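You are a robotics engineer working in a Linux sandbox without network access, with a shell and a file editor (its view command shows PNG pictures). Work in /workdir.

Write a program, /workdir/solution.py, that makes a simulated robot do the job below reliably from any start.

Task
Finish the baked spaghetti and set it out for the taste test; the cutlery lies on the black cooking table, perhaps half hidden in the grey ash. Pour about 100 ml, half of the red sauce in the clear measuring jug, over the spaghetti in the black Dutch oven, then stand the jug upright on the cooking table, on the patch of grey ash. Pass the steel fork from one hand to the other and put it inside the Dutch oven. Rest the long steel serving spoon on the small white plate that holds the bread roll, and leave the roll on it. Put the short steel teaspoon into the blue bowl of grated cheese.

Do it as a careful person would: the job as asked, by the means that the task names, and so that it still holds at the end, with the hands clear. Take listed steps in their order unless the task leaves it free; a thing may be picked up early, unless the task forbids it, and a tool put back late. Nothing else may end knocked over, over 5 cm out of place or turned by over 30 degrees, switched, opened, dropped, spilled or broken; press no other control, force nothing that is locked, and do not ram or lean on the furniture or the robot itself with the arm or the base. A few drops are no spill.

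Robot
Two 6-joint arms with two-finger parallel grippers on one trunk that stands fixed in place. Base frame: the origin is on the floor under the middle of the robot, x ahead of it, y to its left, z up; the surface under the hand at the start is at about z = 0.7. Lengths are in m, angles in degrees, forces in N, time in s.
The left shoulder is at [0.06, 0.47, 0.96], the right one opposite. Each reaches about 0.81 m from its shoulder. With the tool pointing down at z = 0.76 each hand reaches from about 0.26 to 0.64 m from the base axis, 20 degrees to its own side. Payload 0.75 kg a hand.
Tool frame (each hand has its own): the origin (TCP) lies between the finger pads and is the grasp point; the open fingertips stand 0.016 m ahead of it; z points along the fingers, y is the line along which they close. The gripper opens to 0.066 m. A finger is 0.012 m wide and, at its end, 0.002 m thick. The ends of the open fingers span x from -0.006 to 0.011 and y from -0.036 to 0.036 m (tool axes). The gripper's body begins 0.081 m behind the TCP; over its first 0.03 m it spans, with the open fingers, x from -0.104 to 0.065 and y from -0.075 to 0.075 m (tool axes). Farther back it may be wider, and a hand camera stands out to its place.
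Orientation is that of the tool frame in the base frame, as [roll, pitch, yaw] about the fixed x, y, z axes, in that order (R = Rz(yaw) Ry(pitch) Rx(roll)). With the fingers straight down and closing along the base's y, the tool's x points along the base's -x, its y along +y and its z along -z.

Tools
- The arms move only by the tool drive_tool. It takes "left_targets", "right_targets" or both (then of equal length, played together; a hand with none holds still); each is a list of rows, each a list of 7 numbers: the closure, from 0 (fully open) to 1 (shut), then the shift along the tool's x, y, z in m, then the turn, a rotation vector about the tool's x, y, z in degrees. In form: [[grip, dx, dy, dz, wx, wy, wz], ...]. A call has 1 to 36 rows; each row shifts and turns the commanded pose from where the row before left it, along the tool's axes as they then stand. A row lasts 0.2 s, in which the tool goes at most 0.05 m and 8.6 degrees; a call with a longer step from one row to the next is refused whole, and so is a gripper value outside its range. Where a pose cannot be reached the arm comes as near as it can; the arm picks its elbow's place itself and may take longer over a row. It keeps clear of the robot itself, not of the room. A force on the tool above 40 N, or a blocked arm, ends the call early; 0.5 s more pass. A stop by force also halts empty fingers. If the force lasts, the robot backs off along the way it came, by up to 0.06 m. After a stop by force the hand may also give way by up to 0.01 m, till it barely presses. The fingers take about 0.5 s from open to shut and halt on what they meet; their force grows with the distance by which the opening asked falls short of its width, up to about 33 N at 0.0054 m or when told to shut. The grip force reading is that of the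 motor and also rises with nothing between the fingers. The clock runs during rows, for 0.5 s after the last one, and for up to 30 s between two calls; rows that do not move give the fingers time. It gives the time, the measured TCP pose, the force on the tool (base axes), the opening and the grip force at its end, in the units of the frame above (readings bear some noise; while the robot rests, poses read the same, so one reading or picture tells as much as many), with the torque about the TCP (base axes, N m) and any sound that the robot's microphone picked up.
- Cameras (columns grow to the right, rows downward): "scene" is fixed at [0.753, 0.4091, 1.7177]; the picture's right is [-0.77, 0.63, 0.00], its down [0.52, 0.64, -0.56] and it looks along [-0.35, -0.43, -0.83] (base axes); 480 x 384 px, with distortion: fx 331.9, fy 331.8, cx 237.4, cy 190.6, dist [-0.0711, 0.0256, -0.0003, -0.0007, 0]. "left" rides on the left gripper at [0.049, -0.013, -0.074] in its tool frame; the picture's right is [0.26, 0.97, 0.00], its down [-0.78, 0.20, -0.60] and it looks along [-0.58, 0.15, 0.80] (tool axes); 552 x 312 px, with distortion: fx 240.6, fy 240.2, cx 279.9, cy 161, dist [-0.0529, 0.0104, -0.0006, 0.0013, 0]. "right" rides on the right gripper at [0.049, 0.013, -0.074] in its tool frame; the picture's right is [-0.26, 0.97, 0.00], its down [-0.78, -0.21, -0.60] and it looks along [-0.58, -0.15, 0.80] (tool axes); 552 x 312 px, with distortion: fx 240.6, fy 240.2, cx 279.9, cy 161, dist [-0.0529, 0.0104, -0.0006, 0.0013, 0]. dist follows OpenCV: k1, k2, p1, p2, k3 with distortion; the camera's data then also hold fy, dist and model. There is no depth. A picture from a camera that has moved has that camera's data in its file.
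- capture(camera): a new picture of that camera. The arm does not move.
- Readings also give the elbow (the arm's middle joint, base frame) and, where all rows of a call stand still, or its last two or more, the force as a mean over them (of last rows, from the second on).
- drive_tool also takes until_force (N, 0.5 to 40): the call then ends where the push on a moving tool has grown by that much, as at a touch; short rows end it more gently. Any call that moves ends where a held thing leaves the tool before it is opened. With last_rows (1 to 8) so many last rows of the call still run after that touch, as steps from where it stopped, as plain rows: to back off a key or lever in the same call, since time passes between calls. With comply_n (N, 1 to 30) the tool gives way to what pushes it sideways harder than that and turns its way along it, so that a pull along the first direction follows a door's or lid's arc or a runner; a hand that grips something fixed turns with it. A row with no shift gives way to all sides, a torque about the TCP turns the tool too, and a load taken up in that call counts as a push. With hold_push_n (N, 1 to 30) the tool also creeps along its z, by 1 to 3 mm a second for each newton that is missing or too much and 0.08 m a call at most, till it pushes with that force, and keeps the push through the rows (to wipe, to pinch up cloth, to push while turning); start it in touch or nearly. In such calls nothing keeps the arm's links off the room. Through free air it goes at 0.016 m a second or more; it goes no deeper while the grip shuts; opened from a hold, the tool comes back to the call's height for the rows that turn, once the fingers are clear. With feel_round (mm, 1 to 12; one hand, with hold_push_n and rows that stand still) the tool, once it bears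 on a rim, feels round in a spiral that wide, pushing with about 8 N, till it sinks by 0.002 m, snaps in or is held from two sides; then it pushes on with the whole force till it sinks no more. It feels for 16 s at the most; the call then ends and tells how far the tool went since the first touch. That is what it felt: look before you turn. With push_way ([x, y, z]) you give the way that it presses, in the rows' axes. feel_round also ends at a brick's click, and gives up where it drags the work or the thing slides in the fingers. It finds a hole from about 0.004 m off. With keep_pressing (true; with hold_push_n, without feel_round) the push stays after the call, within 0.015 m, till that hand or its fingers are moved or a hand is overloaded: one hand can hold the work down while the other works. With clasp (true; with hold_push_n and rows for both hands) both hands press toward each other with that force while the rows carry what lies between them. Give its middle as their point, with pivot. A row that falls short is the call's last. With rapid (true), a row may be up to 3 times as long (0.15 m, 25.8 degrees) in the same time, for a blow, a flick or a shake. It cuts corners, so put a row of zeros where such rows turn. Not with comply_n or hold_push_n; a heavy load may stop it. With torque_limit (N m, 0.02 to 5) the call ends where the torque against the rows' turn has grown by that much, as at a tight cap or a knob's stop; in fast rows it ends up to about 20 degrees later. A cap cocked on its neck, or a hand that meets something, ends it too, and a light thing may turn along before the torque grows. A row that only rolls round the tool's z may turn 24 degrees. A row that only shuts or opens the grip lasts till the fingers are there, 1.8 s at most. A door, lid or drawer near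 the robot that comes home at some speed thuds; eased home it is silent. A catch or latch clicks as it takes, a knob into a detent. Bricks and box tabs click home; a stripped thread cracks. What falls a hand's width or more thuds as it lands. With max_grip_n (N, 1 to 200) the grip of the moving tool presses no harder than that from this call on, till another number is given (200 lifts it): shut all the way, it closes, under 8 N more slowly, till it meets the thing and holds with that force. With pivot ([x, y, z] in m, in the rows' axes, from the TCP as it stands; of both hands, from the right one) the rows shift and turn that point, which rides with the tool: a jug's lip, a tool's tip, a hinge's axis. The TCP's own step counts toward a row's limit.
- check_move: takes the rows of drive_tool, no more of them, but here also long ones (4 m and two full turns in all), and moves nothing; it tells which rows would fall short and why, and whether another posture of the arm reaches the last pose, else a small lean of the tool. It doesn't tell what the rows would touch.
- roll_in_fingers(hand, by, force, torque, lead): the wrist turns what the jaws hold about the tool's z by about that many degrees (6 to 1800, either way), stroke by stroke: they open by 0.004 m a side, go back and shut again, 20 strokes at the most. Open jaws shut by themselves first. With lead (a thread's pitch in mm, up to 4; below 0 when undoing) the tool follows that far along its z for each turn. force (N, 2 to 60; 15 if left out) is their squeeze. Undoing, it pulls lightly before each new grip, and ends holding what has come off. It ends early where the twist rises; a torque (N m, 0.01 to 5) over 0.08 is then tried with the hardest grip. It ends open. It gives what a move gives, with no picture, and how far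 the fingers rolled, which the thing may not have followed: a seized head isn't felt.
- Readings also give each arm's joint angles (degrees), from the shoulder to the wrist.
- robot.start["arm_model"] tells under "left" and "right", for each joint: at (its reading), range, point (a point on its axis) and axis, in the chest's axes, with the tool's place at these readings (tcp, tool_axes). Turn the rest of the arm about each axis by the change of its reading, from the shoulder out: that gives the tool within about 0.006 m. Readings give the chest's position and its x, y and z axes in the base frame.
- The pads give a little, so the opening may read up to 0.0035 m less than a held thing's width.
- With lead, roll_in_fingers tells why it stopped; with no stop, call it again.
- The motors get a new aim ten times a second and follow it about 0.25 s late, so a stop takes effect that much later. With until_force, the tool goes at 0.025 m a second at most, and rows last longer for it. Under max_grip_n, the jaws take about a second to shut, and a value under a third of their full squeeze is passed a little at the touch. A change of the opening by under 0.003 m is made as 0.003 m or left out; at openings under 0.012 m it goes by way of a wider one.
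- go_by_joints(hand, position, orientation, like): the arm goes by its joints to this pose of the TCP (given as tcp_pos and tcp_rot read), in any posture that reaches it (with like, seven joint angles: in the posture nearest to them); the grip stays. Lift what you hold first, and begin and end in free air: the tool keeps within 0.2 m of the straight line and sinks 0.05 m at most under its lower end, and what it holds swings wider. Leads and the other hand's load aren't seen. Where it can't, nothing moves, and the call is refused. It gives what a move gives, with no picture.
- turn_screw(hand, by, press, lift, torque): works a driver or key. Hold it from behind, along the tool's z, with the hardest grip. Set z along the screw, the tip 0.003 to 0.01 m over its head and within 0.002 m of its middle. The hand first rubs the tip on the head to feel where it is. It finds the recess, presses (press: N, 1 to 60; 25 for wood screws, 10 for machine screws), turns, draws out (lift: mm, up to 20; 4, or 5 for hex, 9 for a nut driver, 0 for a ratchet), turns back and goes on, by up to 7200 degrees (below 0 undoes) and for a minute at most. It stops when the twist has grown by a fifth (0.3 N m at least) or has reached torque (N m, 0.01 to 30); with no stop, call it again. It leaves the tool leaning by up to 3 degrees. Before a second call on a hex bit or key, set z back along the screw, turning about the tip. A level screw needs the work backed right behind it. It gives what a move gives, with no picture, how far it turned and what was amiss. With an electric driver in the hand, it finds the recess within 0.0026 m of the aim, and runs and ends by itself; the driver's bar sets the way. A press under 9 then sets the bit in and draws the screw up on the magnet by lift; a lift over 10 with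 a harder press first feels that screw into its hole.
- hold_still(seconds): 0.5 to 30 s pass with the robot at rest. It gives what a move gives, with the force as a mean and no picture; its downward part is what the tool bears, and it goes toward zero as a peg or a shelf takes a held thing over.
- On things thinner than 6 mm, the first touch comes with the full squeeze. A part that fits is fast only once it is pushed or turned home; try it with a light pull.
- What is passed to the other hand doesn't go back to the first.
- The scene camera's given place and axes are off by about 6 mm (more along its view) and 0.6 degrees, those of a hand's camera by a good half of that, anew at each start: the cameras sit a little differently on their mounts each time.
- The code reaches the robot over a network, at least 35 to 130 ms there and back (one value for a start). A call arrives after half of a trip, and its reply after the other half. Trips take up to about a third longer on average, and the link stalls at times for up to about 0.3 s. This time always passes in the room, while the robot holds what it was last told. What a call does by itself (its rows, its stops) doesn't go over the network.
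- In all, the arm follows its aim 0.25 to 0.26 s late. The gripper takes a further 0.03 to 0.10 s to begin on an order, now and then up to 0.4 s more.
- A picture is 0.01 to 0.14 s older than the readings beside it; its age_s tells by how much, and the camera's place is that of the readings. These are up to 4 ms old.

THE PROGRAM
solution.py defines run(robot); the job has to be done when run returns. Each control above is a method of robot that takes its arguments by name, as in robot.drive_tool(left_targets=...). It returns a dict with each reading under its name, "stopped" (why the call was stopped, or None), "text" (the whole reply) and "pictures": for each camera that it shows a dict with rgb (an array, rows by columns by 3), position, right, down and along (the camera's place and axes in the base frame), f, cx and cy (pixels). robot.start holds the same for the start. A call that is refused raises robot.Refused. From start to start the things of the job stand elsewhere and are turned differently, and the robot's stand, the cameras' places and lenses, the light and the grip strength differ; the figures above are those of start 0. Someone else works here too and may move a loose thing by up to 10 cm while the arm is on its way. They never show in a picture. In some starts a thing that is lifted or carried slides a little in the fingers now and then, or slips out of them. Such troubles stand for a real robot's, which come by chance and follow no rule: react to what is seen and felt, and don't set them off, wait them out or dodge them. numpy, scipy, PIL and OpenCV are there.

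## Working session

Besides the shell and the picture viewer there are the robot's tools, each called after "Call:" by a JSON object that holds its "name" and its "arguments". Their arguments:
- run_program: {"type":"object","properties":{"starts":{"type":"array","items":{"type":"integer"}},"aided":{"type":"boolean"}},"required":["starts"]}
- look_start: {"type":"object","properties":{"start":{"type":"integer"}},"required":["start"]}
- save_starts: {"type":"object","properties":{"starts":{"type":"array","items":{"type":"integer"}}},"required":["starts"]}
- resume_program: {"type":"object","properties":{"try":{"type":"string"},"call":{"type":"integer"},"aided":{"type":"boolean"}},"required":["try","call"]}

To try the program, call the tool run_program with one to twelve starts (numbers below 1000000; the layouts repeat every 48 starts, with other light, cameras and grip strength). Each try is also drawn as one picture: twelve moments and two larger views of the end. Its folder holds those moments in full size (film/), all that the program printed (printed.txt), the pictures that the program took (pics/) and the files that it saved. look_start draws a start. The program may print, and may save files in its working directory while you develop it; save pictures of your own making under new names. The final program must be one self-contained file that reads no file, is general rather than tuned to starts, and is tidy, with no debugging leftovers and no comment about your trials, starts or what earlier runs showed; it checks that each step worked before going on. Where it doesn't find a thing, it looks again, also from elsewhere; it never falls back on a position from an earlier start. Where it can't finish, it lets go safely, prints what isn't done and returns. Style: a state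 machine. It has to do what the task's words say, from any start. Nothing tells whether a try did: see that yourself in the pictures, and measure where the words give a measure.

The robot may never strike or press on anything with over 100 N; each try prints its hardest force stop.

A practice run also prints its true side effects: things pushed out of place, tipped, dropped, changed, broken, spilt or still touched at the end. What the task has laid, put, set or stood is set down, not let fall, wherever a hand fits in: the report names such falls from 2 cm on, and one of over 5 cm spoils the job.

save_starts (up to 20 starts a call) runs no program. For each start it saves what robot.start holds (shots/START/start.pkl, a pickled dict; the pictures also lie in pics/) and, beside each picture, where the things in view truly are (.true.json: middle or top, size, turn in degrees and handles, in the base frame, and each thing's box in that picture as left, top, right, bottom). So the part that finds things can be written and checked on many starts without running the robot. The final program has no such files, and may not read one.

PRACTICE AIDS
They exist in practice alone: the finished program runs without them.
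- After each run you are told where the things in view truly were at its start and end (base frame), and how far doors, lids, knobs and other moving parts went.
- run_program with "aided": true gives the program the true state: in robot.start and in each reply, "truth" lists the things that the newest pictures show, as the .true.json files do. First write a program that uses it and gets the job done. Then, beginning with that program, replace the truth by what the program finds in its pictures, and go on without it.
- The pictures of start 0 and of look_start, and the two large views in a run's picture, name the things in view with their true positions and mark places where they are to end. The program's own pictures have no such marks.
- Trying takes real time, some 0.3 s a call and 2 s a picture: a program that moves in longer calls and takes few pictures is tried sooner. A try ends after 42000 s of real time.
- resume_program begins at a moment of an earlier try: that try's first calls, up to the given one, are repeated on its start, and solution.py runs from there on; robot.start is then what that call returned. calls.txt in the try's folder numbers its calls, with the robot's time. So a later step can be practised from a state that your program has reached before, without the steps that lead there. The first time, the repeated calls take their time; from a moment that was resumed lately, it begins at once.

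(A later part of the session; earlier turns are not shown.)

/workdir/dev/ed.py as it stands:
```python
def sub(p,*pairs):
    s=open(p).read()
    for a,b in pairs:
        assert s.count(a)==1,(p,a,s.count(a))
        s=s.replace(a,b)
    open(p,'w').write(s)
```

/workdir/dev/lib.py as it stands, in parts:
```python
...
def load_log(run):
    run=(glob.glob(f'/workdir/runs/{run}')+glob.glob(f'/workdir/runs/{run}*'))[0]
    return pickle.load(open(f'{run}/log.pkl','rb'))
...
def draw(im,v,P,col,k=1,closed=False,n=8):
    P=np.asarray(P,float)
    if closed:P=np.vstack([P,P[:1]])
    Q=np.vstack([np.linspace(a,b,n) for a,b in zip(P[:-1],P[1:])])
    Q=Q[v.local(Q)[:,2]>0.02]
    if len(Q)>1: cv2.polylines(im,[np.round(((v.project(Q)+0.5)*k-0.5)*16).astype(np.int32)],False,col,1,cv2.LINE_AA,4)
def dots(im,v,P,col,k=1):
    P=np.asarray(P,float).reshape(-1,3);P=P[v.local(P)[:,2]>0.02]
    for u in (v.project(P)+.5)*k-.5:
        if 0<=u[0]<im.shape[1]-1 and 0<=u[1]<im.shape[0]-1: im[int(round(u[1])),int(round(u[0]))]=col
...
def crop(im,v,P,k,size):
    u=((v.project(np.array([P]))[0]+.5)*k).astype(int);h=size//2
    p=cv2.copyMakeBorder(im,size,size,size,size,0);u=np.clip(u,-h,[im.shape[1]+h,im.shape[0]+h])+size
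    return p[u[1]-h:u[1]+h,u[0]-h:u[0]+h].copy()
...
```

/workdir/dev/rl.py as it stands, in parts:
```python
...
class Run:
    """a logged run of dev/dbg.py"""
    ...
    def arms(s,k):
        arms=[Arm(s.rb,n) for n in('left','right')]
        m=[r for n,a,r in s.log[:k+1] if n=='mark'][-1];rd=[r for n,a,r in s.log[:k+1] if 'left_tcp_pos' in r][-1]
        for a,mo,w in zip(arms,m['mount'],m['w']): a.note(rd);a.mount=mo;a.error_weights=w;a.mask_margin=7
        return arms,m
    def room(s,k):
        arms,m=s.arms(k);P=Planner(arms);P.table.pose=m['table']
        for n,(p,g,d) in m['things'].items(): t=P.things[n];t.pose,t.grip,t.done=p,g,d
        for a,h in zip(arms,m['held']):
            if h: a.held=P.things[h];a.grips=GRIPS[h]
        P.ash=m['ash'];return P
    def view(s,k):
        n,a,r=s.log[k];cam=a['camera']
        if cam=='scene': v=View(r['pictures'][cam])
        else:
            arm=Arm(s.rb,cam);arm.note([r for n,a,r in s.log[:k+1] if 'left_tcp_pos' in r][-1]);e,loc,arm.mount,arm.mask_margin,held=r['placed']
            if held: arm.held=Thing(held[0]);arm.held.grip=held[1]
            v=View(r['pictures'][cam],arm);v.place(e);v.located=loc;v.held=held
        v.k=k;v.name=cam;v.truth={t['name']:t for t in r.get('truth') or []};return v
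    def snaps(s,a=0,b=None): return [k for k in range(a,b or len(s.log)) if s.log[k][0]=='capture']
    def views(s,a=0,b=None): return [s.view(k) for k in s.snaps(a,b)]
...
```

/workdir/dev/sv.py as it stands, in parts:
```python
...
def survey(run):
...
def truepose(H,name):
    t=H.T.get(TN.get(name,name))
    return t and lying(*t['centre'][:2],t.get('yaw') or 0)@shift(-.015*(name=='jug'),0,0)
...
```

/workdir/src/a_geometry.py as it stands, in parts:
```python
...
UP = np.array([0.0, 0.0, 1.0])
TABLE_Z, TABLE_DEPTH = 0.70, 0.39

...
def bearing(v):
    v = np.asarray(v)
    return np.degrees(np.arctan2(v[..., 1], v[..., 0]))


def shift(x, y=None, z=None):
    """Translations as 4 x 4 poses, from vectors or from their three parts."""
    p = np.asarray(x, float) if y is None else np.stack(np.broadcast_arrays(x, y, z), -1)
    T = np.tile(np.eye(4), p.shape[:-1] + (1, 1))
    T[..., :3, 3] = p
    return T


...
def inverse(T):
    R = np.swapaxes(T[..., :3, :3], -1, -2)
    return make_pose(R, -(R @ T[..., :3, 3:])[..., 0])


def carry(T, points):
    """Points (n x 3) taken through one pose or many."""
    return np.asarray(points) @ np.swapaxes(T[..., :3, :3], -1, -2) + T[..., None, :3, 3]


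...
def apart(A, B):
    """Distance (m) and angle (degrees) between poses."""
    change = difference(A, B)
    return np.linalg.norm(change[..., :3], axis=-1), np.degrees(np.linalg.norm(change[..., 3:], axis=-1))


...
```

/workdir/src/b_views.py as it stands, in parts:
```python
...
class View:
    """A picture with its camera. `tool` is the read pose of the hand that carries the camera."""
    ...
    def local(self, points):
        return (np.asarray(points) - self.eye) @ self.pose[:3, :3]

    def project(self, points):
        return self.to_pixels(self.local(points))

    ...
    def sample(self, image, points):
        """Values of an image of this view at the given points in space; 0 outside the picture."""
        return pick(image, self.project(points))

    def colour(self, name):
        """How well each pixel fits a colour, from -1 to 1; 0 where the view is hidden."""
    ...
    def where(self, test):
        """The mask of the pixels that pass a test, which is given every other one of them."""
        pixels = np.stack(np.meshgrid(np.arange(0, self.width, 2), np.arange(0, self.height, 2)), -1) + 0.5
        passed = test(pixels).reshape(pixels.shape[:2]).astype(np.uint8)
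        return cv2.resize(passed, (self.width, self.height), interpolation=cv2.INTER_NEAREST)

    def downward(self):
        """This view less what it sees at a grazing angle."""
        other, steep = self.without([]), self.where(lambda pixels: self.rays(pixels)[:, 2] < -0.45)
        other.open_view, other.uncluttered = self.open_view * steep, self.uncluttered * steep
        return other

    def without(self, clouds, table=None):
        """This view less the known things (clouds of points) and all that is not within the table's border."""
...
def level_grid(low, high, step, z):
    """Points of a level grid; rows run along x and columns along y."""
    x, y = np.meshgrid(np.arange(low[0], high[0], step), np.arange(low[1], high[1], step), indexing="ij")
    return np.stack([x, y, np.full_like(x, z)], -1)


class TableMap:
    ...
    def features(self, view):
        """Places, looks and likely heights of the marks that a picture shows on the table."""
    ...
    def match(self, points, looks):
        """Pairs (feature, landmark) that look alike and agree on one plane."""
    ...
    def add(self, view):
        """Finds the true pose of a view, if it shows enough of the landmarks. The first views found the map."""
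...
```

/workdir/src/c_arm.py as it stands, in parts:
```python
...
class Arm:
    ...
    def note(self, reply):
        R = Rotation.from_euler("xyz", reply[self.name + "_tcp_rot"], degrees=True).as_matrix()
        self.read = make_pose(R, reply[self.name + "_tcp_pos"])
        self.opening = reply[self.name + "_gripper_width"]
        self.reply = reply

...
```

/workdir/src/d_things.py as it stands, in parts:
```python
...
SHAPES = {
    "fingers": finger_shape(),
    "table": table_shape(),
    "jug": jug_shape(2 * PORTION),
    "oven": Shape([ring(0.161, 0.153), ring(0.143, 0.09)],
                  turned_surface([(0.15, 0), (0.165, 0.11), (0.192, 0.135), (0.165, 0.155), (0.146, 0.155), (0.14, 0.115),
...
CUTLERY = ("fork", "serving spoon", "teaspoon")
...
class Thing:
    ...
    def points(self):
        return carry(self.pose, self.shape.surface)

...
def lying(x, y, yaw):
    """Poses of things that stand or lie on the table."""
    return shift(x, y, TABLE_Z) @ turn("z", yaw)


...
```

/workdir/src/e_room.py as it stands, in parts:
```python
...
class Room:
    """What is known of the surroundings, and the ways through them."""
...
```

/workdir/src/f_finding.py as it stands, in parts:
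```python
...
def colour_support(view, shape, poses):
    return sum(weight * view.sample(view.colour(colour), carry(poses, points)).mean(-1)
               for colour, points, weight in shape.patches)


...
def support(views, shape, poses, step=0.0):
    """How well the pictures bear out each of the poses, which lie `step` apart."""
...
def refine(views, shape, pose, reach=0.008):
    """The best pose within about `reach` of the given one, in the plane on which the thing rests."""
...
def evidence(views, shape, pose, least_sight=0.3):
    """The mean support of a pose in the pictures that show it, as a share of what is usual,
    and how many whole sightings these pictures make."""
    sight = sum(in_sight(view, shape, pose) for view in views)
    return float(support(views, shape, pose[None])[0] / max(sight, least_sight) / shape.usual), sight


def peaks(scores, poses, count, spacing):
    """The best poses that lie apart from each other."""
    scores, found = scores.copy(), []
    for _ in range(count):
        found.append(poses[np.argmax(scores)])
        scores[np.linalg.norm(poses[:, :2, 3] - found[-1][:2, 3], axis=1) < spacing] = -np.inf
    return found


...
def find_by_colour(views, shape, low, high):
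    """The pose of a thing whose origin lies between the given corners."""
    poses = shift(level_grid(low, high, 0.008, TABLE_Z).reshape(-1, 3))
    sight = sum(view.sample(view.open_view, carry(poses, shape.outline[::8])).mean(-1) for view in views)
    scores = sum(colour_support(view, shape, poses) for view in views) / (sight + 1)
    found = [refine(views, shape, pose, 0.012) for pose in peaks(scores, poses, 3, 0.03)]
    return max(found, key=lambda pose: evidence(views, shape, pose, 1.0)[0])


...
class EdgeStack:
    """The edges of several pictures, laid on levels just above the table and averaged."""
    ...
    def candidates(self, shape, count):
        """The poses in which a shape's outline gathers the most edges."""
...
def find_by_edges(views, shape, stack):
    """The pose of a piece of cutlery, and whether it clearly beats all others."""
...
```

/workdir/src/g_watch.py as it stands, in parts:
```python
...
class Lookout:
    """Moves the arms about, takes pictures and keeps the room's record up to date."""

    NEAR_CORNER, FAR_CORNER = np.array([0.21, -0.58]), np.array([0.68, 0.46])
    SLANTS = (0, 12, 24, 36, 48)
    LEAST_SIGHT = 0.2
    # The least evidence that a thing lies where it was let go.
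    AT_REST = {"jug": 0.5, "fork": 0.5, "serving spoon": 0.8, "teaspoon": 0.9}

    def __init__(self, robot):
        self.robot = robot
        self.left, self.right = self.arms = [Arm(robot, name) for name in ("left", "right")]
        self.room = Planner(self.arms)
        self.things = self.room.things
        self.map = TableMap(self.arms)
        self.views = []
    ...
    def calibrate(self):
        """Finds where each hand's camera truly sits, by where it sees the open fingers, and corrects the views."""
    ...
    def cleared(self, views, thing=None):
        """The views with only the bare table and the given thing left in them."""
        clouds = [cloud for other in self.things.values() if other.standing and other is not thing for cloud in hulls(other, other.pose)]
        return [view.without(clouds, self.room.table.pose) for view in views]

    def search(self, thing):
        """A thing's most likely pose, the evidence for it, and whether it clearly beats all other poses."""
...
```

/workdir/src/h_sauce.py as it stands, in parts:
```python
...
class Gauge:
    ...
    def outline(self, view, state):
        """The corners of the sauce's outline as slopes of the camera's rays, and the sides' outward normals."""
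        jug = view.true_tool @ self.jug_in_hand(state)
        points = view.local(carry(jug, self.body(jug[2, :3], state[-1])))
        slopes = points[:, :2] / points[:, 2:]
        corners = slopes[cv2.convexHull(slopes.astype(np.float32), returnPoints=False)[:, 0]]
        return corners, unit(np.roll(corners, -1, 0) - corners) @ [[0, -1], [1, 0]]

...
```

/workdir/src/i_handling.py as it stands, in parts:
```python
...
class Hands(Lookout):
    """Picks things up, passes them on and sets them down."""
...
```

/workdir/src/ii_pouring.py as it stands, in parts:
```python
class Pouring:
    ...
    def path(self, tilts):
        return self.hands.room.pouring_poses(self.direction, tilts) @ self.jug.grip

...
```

```bash
cd /workdir && export OMP_NUM_THREADS=1 OPENBLAS_NUM_THREADS=1 && cat >> dev/sv.py <<'EOF'
def settle(H,n=11,upto=None):
    """finds all things before `upto` in the first n views; falls back on the truth"""
    V=H.views;H.views=V[:n];H.room.table.pose=H.search(H.room.table)[0]
    for k,t in H.things.items():
        if k==upto: break
        t.pose=H.search(t)[0]
    H.views=V
EOF
cat > dev/t65.py <<'EOF'
from sv import *
run,name=sys.argv[1:3];H=survey(run);settle(H,upto=name);th=H.things[name];V=[v.downward() for v in H.views];W=H.cleared(V,th) if name in CUTLERY else V
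off=H.things['plate'].centre-truepose(H,'plate')[:3,3];q=refine(W,th.shape,shift(off)@truepose(H,name),.012);ims=[]
m=[r for n,a,r in load_log(run) if n=='mark' and r['tag']=='<survey'][0]
print('table',np.round(H.room.table.centre*1e3),'run',np.round(m['table'][:3,3]*1e3),round(float(bearing(m['table'][:3,0])),1),'off',np.round(off*1e3),'q-true',np.round((q-truepose(H,name))[:2,3]*1e3),np.round(evidence(W,th.shape,q),2).tolist())
for k,v in enumerate(W):
    e,s=evidence([v],th.shape,q)
    if s>.1:
        o=refine([v],th.shape,q,.004);print(f'{k}{v.name[0]}{int(v.located)} e{e:.2f} s{s:.2f} own{evidence([v],th.shape,o)[0]:.2f}',np.round((inverse(q)@o)[:2,3]*1e3),end=' | ')
        z=min(4,270/np.ptp(v.project(carry(q,th.shape.outline)),axis=0).max()*.85)
        im=bgr(v,z);im=(im*(.6+.4*cv2.resize(v.uncluttered,im.shape[1::-1])[...,None])).astype(np.uint8);dots(im,v,carry(q,th.shape.outline),(0,255,0),z);ims.append(crop(im,v,carry(q,th.shape.outline).mean(0),z,270))
while len(ims)%4: ims.append(ims[0]*0)
cv2.imwrite('dev/v.png',np.vstack([np.hstack(ims[i:i+4]) for i in range(0,len(ims),4)]))
EOF
python3 dev/t65.py 027_start81 fork; cp dev/v.png dev/v1.png; echo; python3 dev/t65.py 027_start72 teaspoon
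```

```text
table [290. 409. 700.] run [280. 393. 700.] 2.5 off [-7.  4.  0.] q-true [-11.   1.] [0.76, 8.16]
0l1 e1.34 s0.91 own1.36 [-2.  0.] | 1l1 e0.10 s0.50 own0.25 [6. 7.] | 2l1 e1.30 s0.77 own1.43 [-3. -0.] | 3l1 e0.47 s0.90 own0.62 [2. 3.] | 4l1 e1.32 s0.53 own1.36 [0. 0.] | 5l1 e1.04 s0.82 own1.08 [-0.  0.] | 6r1 e-0.00 s0.98 own0.08 [7. 7.] | 7r1 e0.36 s0.48 own0.58 [7. 4.] | 11l1 e0.51 s0.48 own0.81 [-4. -2.] | 12l1 e0.70 s0.60 own0.74 [-3.  0.] | 13l1 e1.03 s0.58 own1.03 [0. 0.] | 14l1 e0.90 s0.61 own1.06 [-2. -0.] | 
table [240. 357. 700.] run [240. 355. 700.] 0.0 off [-16.  -1.   0.] q-true [-11.   1.] [0.48, 13.99]
0l1 e0.51 s1.00 own0.72 [-3. -2.] | 1l1 e0.54 s1.00 own0.65 [-3.  2.] | 2l1 e0.57 s1.00 own0.70 [-0.  1.] | 3l1 e0.53 s0.94 own0.72 [-3. -1.] | 4l1 e0.53 s1.00 own0.63 [-4. -2.] | 5l1 e0.66 s0.85 own0.68 [-4. -1.] | 6r1 e0.39 s1.00 own0.45 [0. 2.] | 7r1 e0.53 s0.67 own0.81 [-5.  5.] | 8r1 e0.40 s1.00 own0.54 [-7. -5.] | 11r1 e0.27 s1.00 own0.41 [-4. -1.] | 12r1 e0.65 s0.54 own0.64 [-4.  0.] | 13l1 e0.45 s1.00 own0.75 [-2.  5.] | 14l1 e0.37 s1.00 own0.78 [-5. -3.] | 15l1 e0.58 s1.00 own0.75 [ 1. -1.] | 16l1 e0.35 s1.00 own0.79 [-5.  5.] | 
```

View /workdir/dev/v1.png

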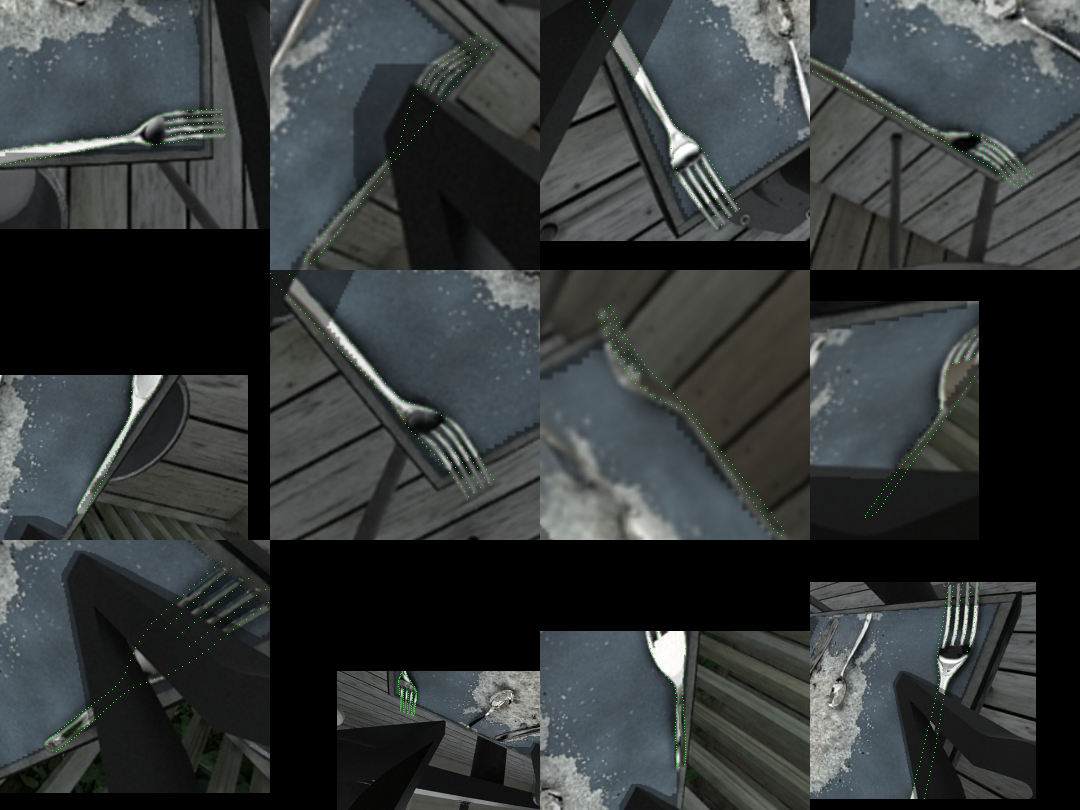

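View /workdir/dev/v.png

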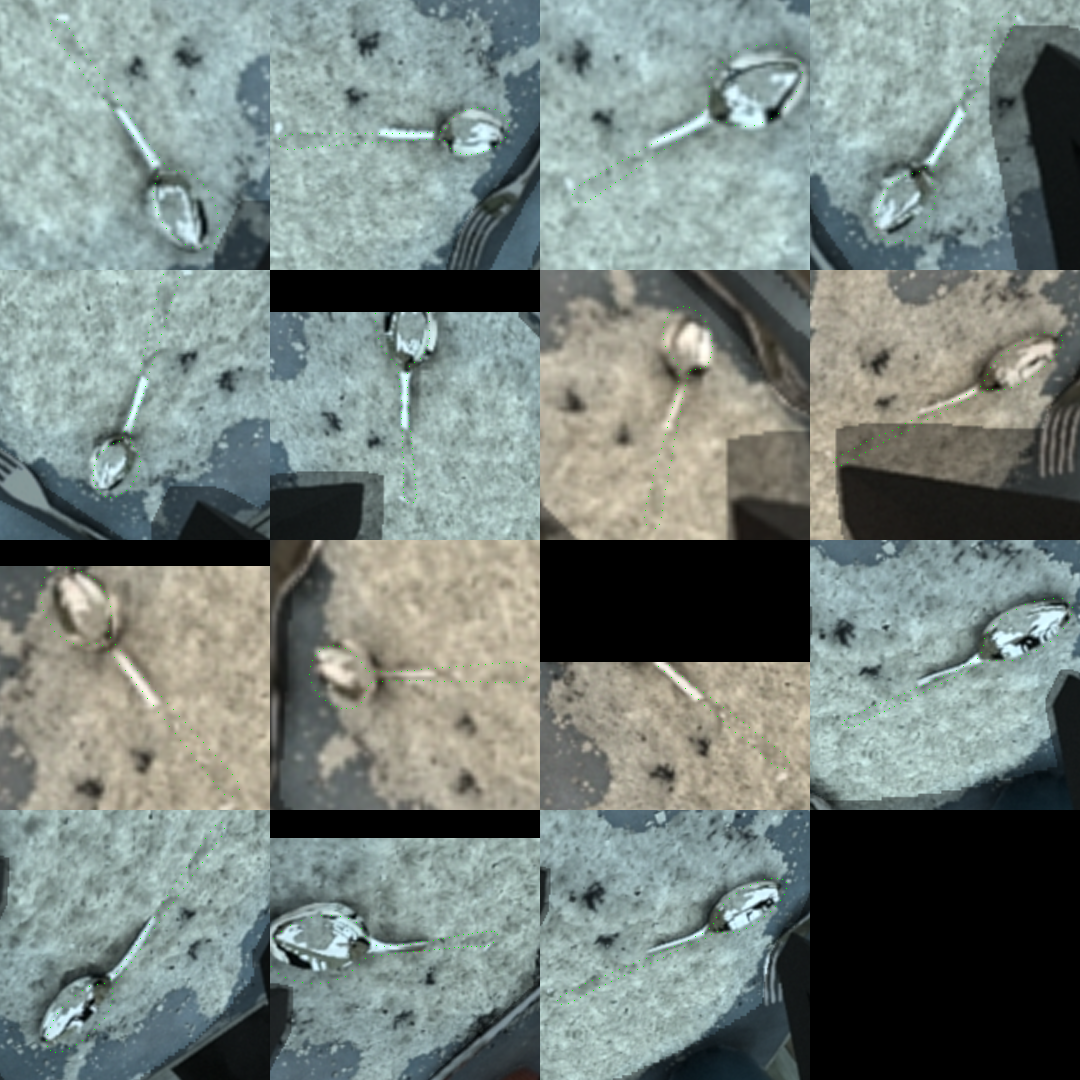

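```bash
cd /workdir && export OMP_NUM_THREADS=1 OPENBLAS_NUM_THREADS=1 && cat > dev/t66.py <<'EOF'
from sv import *
run=sys.argv[1];R=Run(run);b=[k for k,t in R.marks if t=='<survey'][-1];H=Hands(R.rb);ks=[k for k in R.snaps(0,b) if R.log[k][1]['camera']!='scene'][:int(sys.argv[2])];prev=None
for i,k in enumerate(ks):
    cam=R.log[k][1]['camera'];arm=H.arms[cam=='right'];arm.note([r for n,a,r in R.log[:k+1] if 'left_tcp_pos' in r][-1])
    v=View(R.log[k][2]['pictures'][cam],arm).without([]);P,L,h=H.map.features(v);m=H.map.match(P,L).shape[1];H.map.add(v);H.views.append(v)
    if i==10: H.calibrate()
    M=H.map;res=[]
    for w,(marks,sl) in zip(M.views,M.sightings):
        sh=np.bincount(np.concatenate([q for q,_ in M.sightings]))[marks]>1;p=w.local(M.points[marks[sh]]);res.append(f'{sh.sum()}:{np.median(np.linalg.norm(p[:,:2]/p[:,2:]-sl[sh],axis=1))*240 if sh.any() else 0:.1f}')
    c=M.points[:200].mean(0)*1e3;pl=np.linalg.lstsq(np.c_[M.points[:,:2]-.4,np.ones(len(M.points))],M.points[:,2],rcond=None)[0]
    print(i,cam[0],len(P),m,np.round(c,0),np.round(v.error[:3]*1e3),np.round(np.degrees(v.error[3:]),1),' '.join(res[-9:]))
EOF
python3 dev/t66.py 027_start81 15
```

```text
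0 l 1972 0 [243.  76. 703.] [0. 0. 0.] [0. 0. 0.] 0:0.0
1 l 1780 90 [189.  23. 703.] [-14.   2.   1.] [1.1 3.6 2.6] 90:0.1 90:0.1
2 l 2109 254 [188.  28. 703.] [ -3. -10.   6.] [-5.1  1.9  1.6] 291:0.1 108:0.1 254:0.1
3 l 1715 250 [188.  26. 703.] [-17.  -1.  -3.] [-0.2  4.   3.1] 364:0.1 193:0.1 267:0.1 250:0.1
4 l 1621 233 [190.  27. 703.] [-11.   3.  -5.] [-0.5  4.2  3.9] 445:0.1 230:0.1 288:0.1 255:0.1 233:0.1
5 l 2433 489 [190.  27. 703.] [-14.  -4.  -6.] [-1.8  4.5  3.1] 614:0.1 239:0.1 342:0.1 275:0.1 259:0.1 489:0.1
6 r 924 17 [199.  30. 703.] [ 1. -1.  0.] [-0.   1.7 -1.6] 618:0.1 242:0.1 343:0.1 275:0.1 259:0.1 489:0.1 17:0.1
7 r 741 79 [200.  31. 703.] [-3. -4.  2.] [ 0.7  1.9 -1.6] 622:0.1 266:0.1 345:0.1 276:0.1 259:0.1 489:0.1 35:0.1 79:0.1
8 r 1321 167 [201.  31. 703.] [-6. -3. -1.] [ 2.   1.9 -0.9] 645:0.1 283:0.1 349:0.1 280:0.1 263:0.1 495:0.1 41:0.1 80:0.1 167:0.1
9 r 345 5 [201.  31. 703.] [-2. -0. -1.] [ 1.7 -0.  -1.7] 645:0.1 283:0.1 349:0.1 280:0.1 263:0.1 495:0.1 41:0.1 80:0.1 167:0.1
10 r 152 0 [203.  32. 703.] [0. 0. 0.] [ 2.3  1.4 -0.4] 645:0.1 283:0.1 349:0.1 280:0.1 263:0.1 495:0.1 41:0.1 80:0.1 167:0.1
11 l 1070 91 [203.  32. 703.] [ 7. -0.  8.] [-3.7  2.2  5.1] 287:0.1 368:0.1 282:0.1 265:0.1 496:0.1 41:0.1 80:0.1 167:0.1 91:0.1
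12 l 1142 80 [203.  32. 703.] [-5.  4.  6.] [-1.   3.9  3.9] 386:0.1 282:0.1 266:0.1 499:0.1 41:0.1 82:0.1 167:0.1 91:0.1 80:0.1
13 l 1042 78 [203.  32. 703.] [-2. 18. -1.] [1.  1.2 7. ] 282:0.1 269:0.1 500:0.1 41:0.1 84:0.1 167:0.1 91:0.2 80:0.1 78:0.1
14 l 1211 136 [203.  32. 703.] [ 1.  1. 13.] [-2.   3.8  3.6] 272:0.1 502:0.1 41:0.1 85:0.1 167:0.1 91:0.2 80:0.1 78:0.2 136:0.1
```

```bash
cd /workdir && export OMP_NUM_THREADS=1 OPENBLAS_NUM_THREADS=1 && cat > dev/t67.py <<'EOF'
from sv import *
run=sys.argv[1];H=survey(run);V=[v.downward() for v in H.views[:11]];sh=SHAPES['table']
poses=shift(level_grid((.17,.30),(.36,.52),.008,TABLE_Z).reshape(-1,3))
sight=sum(v.sample(v.open_view,carry(poses,sh.outline[::8])).mean(-1) for v in V);sc=sum(colour_support(v,sh,poses) for v in V)/(sight+1)
Q=[]
for p in peaks(sc,poses,6,.011):
    q=refine(V,sh,p,.012);Q.append(q);print(np.round(p[:2,3]*1e3),np.round(q[:2,3]*1e3),'%.1f'%bearing(q[:3,0]),np.round(evidence(V,sh,q,1),2).tolist())
Q=[max(Q,key=lambda q:evidence(V,sh,q,1)[0]),lying(.280,.393,2.5)];print(evidence(V,sh,Q[1],1))
ims=[]
for v in V[:6]:
    im=bgr(v);im[...,2]=np.where(v.colour('slate')>0,im[...,2]+40,im[...,2])
    for q,c in zip(Q,((0,255,0),(255,0,255))): draw(im,v,carry(q,np.array([[0,-.42,0],[0,0,0],[.36,0,0]])),c,n=30)
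    ims.append(im)
cv2.imwrite('dev/v.png',np.vstack([np.hstack(ims[i:i+2]) for i in (0,2,4)]))
EOF
python3 dev/t67.py 027_start81
```

```text
[290. 388.] [290. 409.] 0.7 [0.84, 5.47]
[290. 404.] [290. 409.] 0.7 [0.83, 5.47]
[282. 412.] [287. 411.] 0.5 [0.86, 5.36]
[282. 396.] [287. 410.] 0.5 [0.86, 5.36]
[282. 500.] [278. 483.] 2.3 [0.57, 3.94]
[290. 508.] [285. 501.] 0.7 [0.56, 3.77]
(0.7815734347160405, np.float32(5.4258566))
```

View /workdir/dev/v.png

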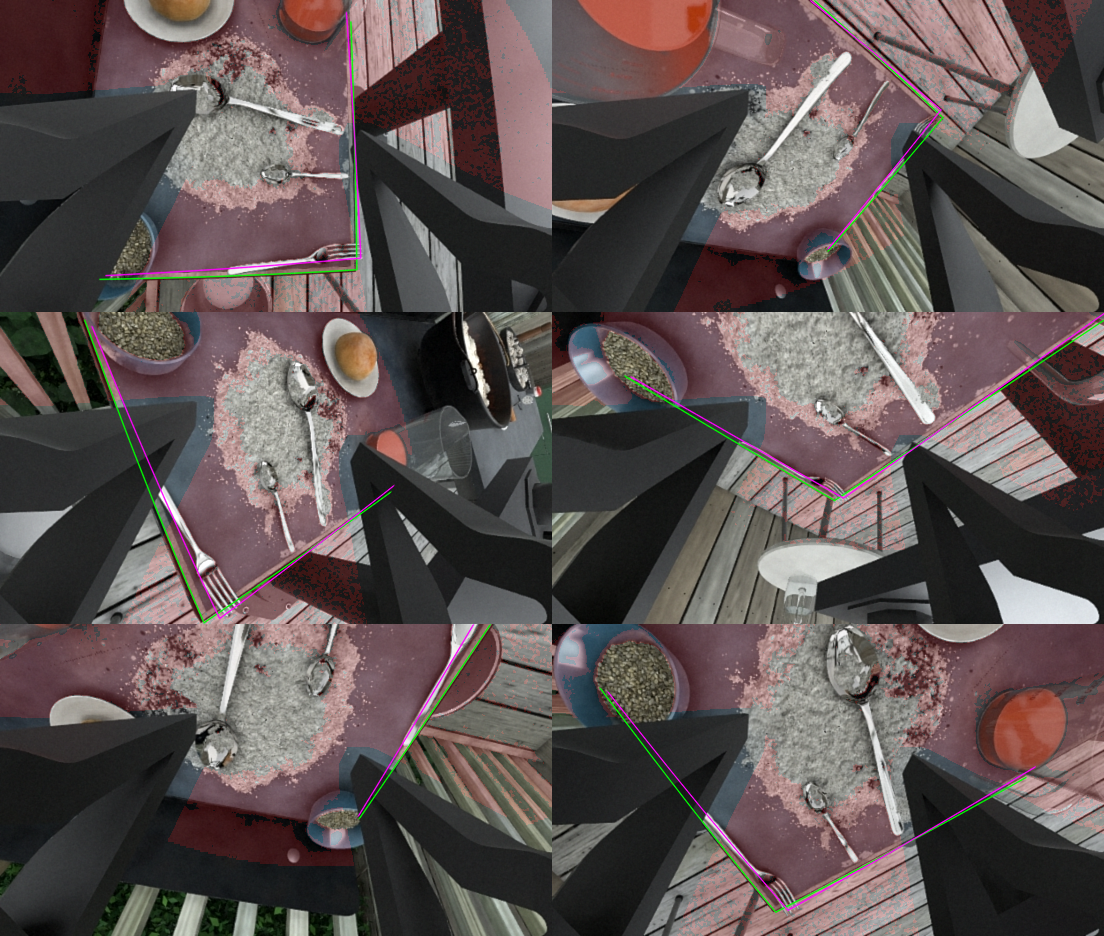

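```bash
cd /workdir && export OMP_NUM_THREADS=1 OPENBLAS_NUM_THREADS=1 && python3 - <<'EOF'
import sys; sys.path.insert(0,'/workdir/dev')
from ed import sub
sub('src/f_finding.py',
('''    found = [refine(views, shape, pose, 0.012) for pose in peaks(scores, poses, 3, 0.03)]
''','''    found = [refine(views, shape, pose, 0.012) for pose in peaks(scores, poses, 4, 0.011) + peaks(scores, poses, 3, 0.03)[1:]]
'''),
('''def peaks(''','''def exposed(views, shape, pose):
    """The share of a piece's outline that lies above the ash or beside it."""
    low = shape.outline[shape.outline[:, 2] < ASH_TOP]
    beside = carry(pose, (low * [1, 0, 0] + ASH_TOP * UP + np.array([[[0, -0.012, 0]], [[0, 0.012, 0]]])).reshape(-1, 3))
    pale = sum(view.sample(view.colour("pale"), beside) for view in views).reshape(2, -1)
    return 1 - (pale > 0).all(0).sum() / len(shape.outline)


def peaks('''))
sub('src/a_geometry.py',("TABLE_Z, TABLE_DEPTH = 0.70, 0.39","TABLE_Z, TABLE_DEPTH, ASH_TOP = 0.70, 0.39, 0.008"))
EOF
cat > dev/t68.py <<'EOF'
from sv import *
for run in sys.argv[1:]:
    H=survey(run);settle(H,upto='serving spoon');H.views=H.views[:11];o=run[2:].replace('start','');off=H.things['plate'].centre-truepose(H,'plate')[:3,3];D={}
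    for name in Room.NAMES[-3:]:
        th=H.things[name];sh=th.shape;W=H.cleared([v.downward() for v in H.views],th);t=shift(off)@truepose(H,name)
        C=[refine(W,sh,p,.003) for p in EdgeStack(W,*H.room.worktop).candidates(sh,10)];good=[k for k,p in enumerate(C) if apart(p,t)[0]<.018 and apart(p,t)[1]<8]
        E=np.array([(evidence(W,sh,p,1)[0],exposed(W,sh,p)) for p in C]);D[name]=(C,E,good)
        if good: g=max(good,key=lambda k:E[k,0]);th.pose=C[g];e,x=E[g]
        else: th.pose=refine(W,sh,t,.012);e,x=evidence(W,sh,th.pose,1)[0],exposed(W,sh,th.pose)
        d,a=apart(np.array(C),th.pose);J=E[(d>.012)|(a>8)]
        o+=f" | {name[:2]}#{good[0] if good else 'X'} {e:.2f}/{x:.2f}={e/x:.2f} j{J[:,0].max():.2f} {(J[:,0]/J[:,1]).max():.2f}"
    print(o,flush=True)
EOF
ls dev/sc | sed 's/.pkl//' | xargs -n 9 -P 2 python3 dev/t68.py | sort
```

```text
1_18 | se#0 1.14/1.00=1.14 j0.60 0.60 | fo#0 1.07/1.00=1.07 j0.66 0.66 | te#0 1.18/0.97=1.21 j0.62 0.62
1_2 | se#0 1.13/1.00=1.13 j0.52 0.52 | fo#0 1.02/1.00=1.02 j0.72 0.72 | te#0 0.74/0.61=1.22 j0.55 0.73
1_26 | se#0 1.06/1.00=1.06 j0.63 0.63 | fo#0 1.08/0.97=1.12 j0.66 0.66 | te#0 0.96/0.87=1.10 j0.56 0.82
1_4 | se#0 1.08/0.99=1.09 j0.56 0.56 | fo#0 1.23/1.00=1.23 j0.75 0.75 | te#0 1.22/1.00=1.22 j0.67 0.91
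1_6 | se#0 1.20/0.95=1.27 j0.78 0.80 | fo#0 1.20/0.88=1.37 j0.77 0.77 | te#0 0.61/0.61=1.01 j0.43 0.52
2_1 | se#0 1.14/0.99=1.15 j0.49 0.52 | fo#0 0.98/0.99=0.99 j0.61 0.71 | te#0 0.93/0.71=1.30 j0.73 0.89
2_10 | se#0 1.13/1.00=1.13 j0.47 0.47 | fo#0 0.77/0.97=0.79 j0.58 0.62 | te#0 0.88/0.71=1.23 j0.64 0.76
2_11 | se#0 0.95/0.79=1.19 j0.52 0.52 | fo#0 1.08/1.00=1.08 j0.80 0.80 | te#0 0.73/0.61=1.20 j0.51 0.84
2_13 | se#0 0.78/0.71=1.09 j0.73 0.73 | fo#0 1.28/1.00=1.28 j0.84 0.84 | te#0 1.09/1.00=1.09 j0.81 0.81
2_14 | se#0 0.76/0.71=1.07 j0.55 0.55 | fo#0 1.03/1.00=1.03 j0.72 0.72 | te#0 1.05/1.00=1.05 j0.60 0.70
2_29 | se#0 1.11/1.00=1.11 j0.62 0.62 | fo#0 1.21/1.00=1.21 j0.78 0.78 | te#0 0.86/0.66=1.31 j0.64 0.75
2_3 | se#0 1.25/1.00=1.25 j0.57 0.57 | fo#0 0.71/0.70=1.01 j0.49 0.52 | te#0 1.19/1.00=1.19 j0.75 0.79
2_41 | se#0 0.87/0.71=1.23 j0.48 0.48 | fo#0 1.01/1.00=1.01 j0.66 0.66 | te#0 0.79/0.61=1.30 j0.53 0.75
2_5 | se#0 1.21/1.00=1.21 j0.84 0.84 | fo#0 1.19/1.00=1.19 j0.77 0.77 | te#0 0.98/1.00=0.98 j0.63 0.63
2_7 | se#0 1.18/0.86=1.37 j0.47 0.59 | fo#0 0.56/0.68=0.83 j0.47 0.74 | te#0 0.91/0.68=1.33 j0.51 0.82
2_8 | se#0 0.82/0.71=1.15 j0.56 0.56 | fo#0 1.36/0.90=1.52 j0.82 0.82 | te#0 1.47/1.00=1.47 j0.80 0.80
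2_9 | se#0 1.16/0.96=1.21 j0.65 0.71 | fo#0 1.69/0.99=1.71 j0.94 0.94 | te#0 1.01/0.61=1.67 j0.56 0.93
7_53 | se#0 1.32/1.00=1.32 j0.55 0.55 | fo#0 1.25/0.99=1.26 j0.81 0.81 | te#0 0.95/1.00=0.95 j0.55 0.61
7_55 | se#0 1.23/1.00=1.23 j0.43 0.47 | fo#0 0.72/0.71=1.01 j0.52 0.52 | te#0 1.11/1.00=1.11 j0.56 0.75
7_57 | se#0 1.19/1.00=1.19 j0.61 0.61 | fo#0 1.70/1.00=1.70 j0.89 0.89 | te#0 1.01/0.61=1.67 j0.55 0.80
7_63 | se#0 1.23/1.00=1.23 j0.49 0.50 | fo#0 0.60/1.00=0.60 j0.50 0.50 | te#0 0.61/0.61=1.01 j0.44 0.62
7_64 | se#0 1.07/1.00=1.07 j0.56 0.56 | fo#0 1.06/1.00=1.06 j0.75 0.75 | te#0 1.03/1.00=1.03 j0.79 0.82
7_65 | se#0 0.66/0.71=0.93 j0.43 0.60 | fo#0 0.81/0.74=1.10 j0.57 0.57 | te#0 1.26/1.00=1.26 j0.69 0.69
7_67 | se#0 0.94/0.79=1.18 j0.68 0.68 | fo#0 1.26/1.00=1.26 j0.76 0.76 | te#0 0.91/0.74=1.24 j0.77 1.02
7_72 | se#0 0.87/1.00=0.87 j0.58 0.58 | fo#0 1.10/1.00=1.10 j0.77 0.77 | te#0 0.54/0.63=0.85 j0.41 0.60
7_73 | se#0 1.08/1.00=1.08 j0.56 0.56 | fo#0 1.25/1.00=1.25 j0.75 0.75 | te#0 1.21/1.00=1.21 j0.75 0.87
7_81 | se#0 0.97/0.92=1.05 j0.44 0.54 | fo#0 0.82/1.00=0.82 j0.51 0.51 | te#0 1.25/1.00=1.25 j0.71 0.77
7_83 | se#0 0.93/1.00=0.93 j0.46 0.54 | fo#0 0.93/1.00=0.93 j0.58 0.58 | te#0 0.81/0.66=1.23 j0.44 0.70
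7_89 | se#0 0.87/0.71=1.23 j0.52 0.52 | fo#0 1.11/1.00=1.11 j0.73 0.73 | te#0 0.73/0.61=1.20 j0.49 0.75
9_0 | se#0 1.18/1.00=1.18 j0.56 0.57 | fo#0 1.07/1.00=1.07 j0.68 0.68 | te#0 1.04/1.00=1.04 j0.68 0.68
9_12 | se#0 1.23/1.00=1.23 j0.69 0.69 | fo#0 0.62/0.74=0.85 j0.50 0.52 | te#0 1.04/0.76=1.37 j0.55 0.79
9_18 | se#0 1.10/1.00=1.10 j0.52 0.52 | fo#0 1.09/1.00=1.09 j0.69 0.69 | te#0 1.11/0.97=1.14 j0.60 0.60
9_23 | se#0 1.11/1.00=1.11 j0.62 0.62 | fo#0 1.07/0.89=1.21 j0.70 0.70 | te#0 0.89/0.61=1.48 j0.49 0.78
9_3 | se#0 1.26/1.00=1.26 j0.73 0.73 | fo#0 0.72/0.72=1.00 j0.50 0.63 | te#0 1.23/1.00=1.23 j0.74 0.79
9_36 | se#0 0.69/0.71=0.97 j0.57 0.71 | fo#0 1.13/0.79=1.44 j0.87 1.05 | te#0 0.80/0.68=1.17 j0.63 0.95
```

```bash
cd /workdir && export OMP_NUM_THREADS=1 OPENBLAS_NUM_THREADS=1 && cat > dev/t69.py <<'EOF'
from sv import *
for run in sys.argv[1:]:
    H=survey(run);settle(H);o=run[2:].replace('start','')
    for n in (3,11):
        W=H.cleared([v.downward() for v in H.views[:n]]);st=EdgeStack(W,*H.room.worktop)
        for name in Room.NAMES[-3:]:
            sh=SHAPES[name];p,d=find_by_edges(W,sh,st);e,s=evidence(W,sh,p);o+=f" {e*(s>1.2):.2f}{'!' if d else ' '}{e/exposed(W,sh,p)*(s>1.2):.2f}"
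        o+=' |'
    print(o,flush=True)
EOF
ls dev/sc | sed 's/.pkl//' | grep "^027\|022_start[1-5]" | xargs -n 9 -P 2 python3 dev/t69.py | sort
```

```text
2_1 0.00!0.00 0.00!0.00 0.00 0.00 | 0.13 0.15 0.21 0.21 0.33 0.33 |
2_10 0.06 0.06 0.24 0.24 0.46 0.46 | 0.16 0.16 0.24!0.24 0.43 0.43 |
2_11 0.16!0.16 0.00 0.00 0.00 0.00 | 0.12 0.12 0.19 0.19 0.27 0.27 |
2_13 0.11 0.11 0.28 0.29 0.48 0.48 | 0.19 0.25 0.24 0.28 0.32 0.32 |
2_14 0.21!0.21 0.29!0.30 0.48 0.48 | 0.11 0.12 0.22 0.22 0.31 0.31 |
2_29 0.19 0.19 0.25 0.25 0.43 0.43 | 0.12 0.12 0.17 0.17 0.25 0.25 |
2_3 0.00 0.00 0.23 0.23 0.00 0.00 | 0.11 0.11 0.13!0.13 0.21 0.21 |
2_41 0.23 0.23 0.32 0.32 0.55 0.55 | 0.17 0.17 0.25 0.25 0.36 0.36 |
2_5 0.00!0.00 0.00 0.00 0.00 0.00 | 0.09!0.09 0.22 0.22 0.30 0.32 |
7_53 0.15 0.15 0.19 0.19 0.38 0.38 | 0.16!0.17 0.24 0.24 0.28 0.28 |
7_55 0.18 0.18 0.00 0.00 0.00 0.00 | 0.16 0.16 0.20 0.20 0.28 0.28 |
7_57 0.10 0.10 0.16 0.16 0.00 0.00 | 0.14 0.15 0.20 0.20 0.34 0.34 |
7_63 0.00 0.00 0.09 0.09 0.11 0.14 | 0.10!0.10 0.14!0.14 0.24 0.24 |
7_64 0.21!0.21 0.16 0.16 0.00 0.00 | 0.17 0.17 0.27 0.28 0.33 0.33 |
7_65 0.11 0.12 0.18 0.19 0.29 0.30 | 0.12 0.12 0.17 0.18 0.32 0.32 |
7_67 0.00 0.00 0.00!0.00 0.35!0.35 | 0.15 0.20 0.20 0.27 0.34 0.34 |
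7_72 0.11!0.11 0.11 0.11 0.00!0.00 | 0.15!0.15 0.10 0.10 0.26 0.26 |
7_73 0.07 0.07 0.17 0.17 0.00!0.00 | 0.15 0.15 0.19 0.21 0.39 0.39 |
7_81 0.25 0.25 0.36!0.36 0.52 0.52 | 0.13 0.13 0.18 0.18 0.25 0.33 |
7_83 0.10 0.10 0.31 0.32 0.56 0.56 | 0.15 0.15 0.22 0.22 0.37 0.37 |
7_89 0.16 0.16 0.38 0.38 0.58 0.58 | 0.12 0.12 0.26!0.27 0.34 0.34 |
```

```bash
cd /workdir && export OMP_NUM_THREADS=1 OPENBLAS_NUM_THREADS=1 && cat > dev/t70.py <<'EOF'
from sv import *
ims=[]
for run in sys.argv[1:]:
    H=survey(run);settle(H);W=H.cleared([v.downward() for v in H.views[:3]]);st=EdgeStack(W,*H.room.worktop);sh=SHAPES['teaspoon'];p,d=find_by_edges(W,sh,st)
    print(run,np.round((inverse(H.room.table.pose)@p)[:2,3]*1e3),round(float(bearing(p[:3,0]))),[np.round(evidence([v],sh,p),2).tolist() for v in W])
    for v in sorted(W,key=lambda v:-support([v],sh,p[None])[0])[:2]:
        z=2;im=bgr(v,z);im=(im*(.6+.4*cv2.resize(v.uncluttered,im.shape[1::-1])[...,None])).astype(np.uint8);dots(im,v,carry(p,sh.outline),(0,255,0),z);ims.append(crop(im,v,p[:3,3],z,270))
cv2.imwrite('dev/v.png',np.vstack([np.hstack(ims[i:i+4]) for i in range(0,len(ims),4)]))
EOF
python3 dev/t70.py 027_start89 027_start83 027_start81 022_start41 022_start13 022_start14
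```

```text
027_start89 [ 248. -337.] -171 [[0.53, 1.0], [-0.16, 0.09], [0.82, 0.6]]
027_start83 [ 260. -328.] 180 [[0.63, 1.0], [0.0, 0.0], [0.5, 1.0]]
027_start81 [ 261. -326.] 176 [[0.39, 1.0], [0.0, 0.0], [0.66, 1.0]]
022_start41 [ 231. -340.] -168 [[0.46, 1.0], [0.04, 0.18], [0.88, 0.57]]
022_start13 [ 279. -319.] 160 [[0.44, 1.0], [0.0, 0.0], [0.53, 0.72]]
022_start14 [ 265. -326.] -175 [[0.53, 1.0], [0.0, 0.0], [0.41, 0.59]]
```

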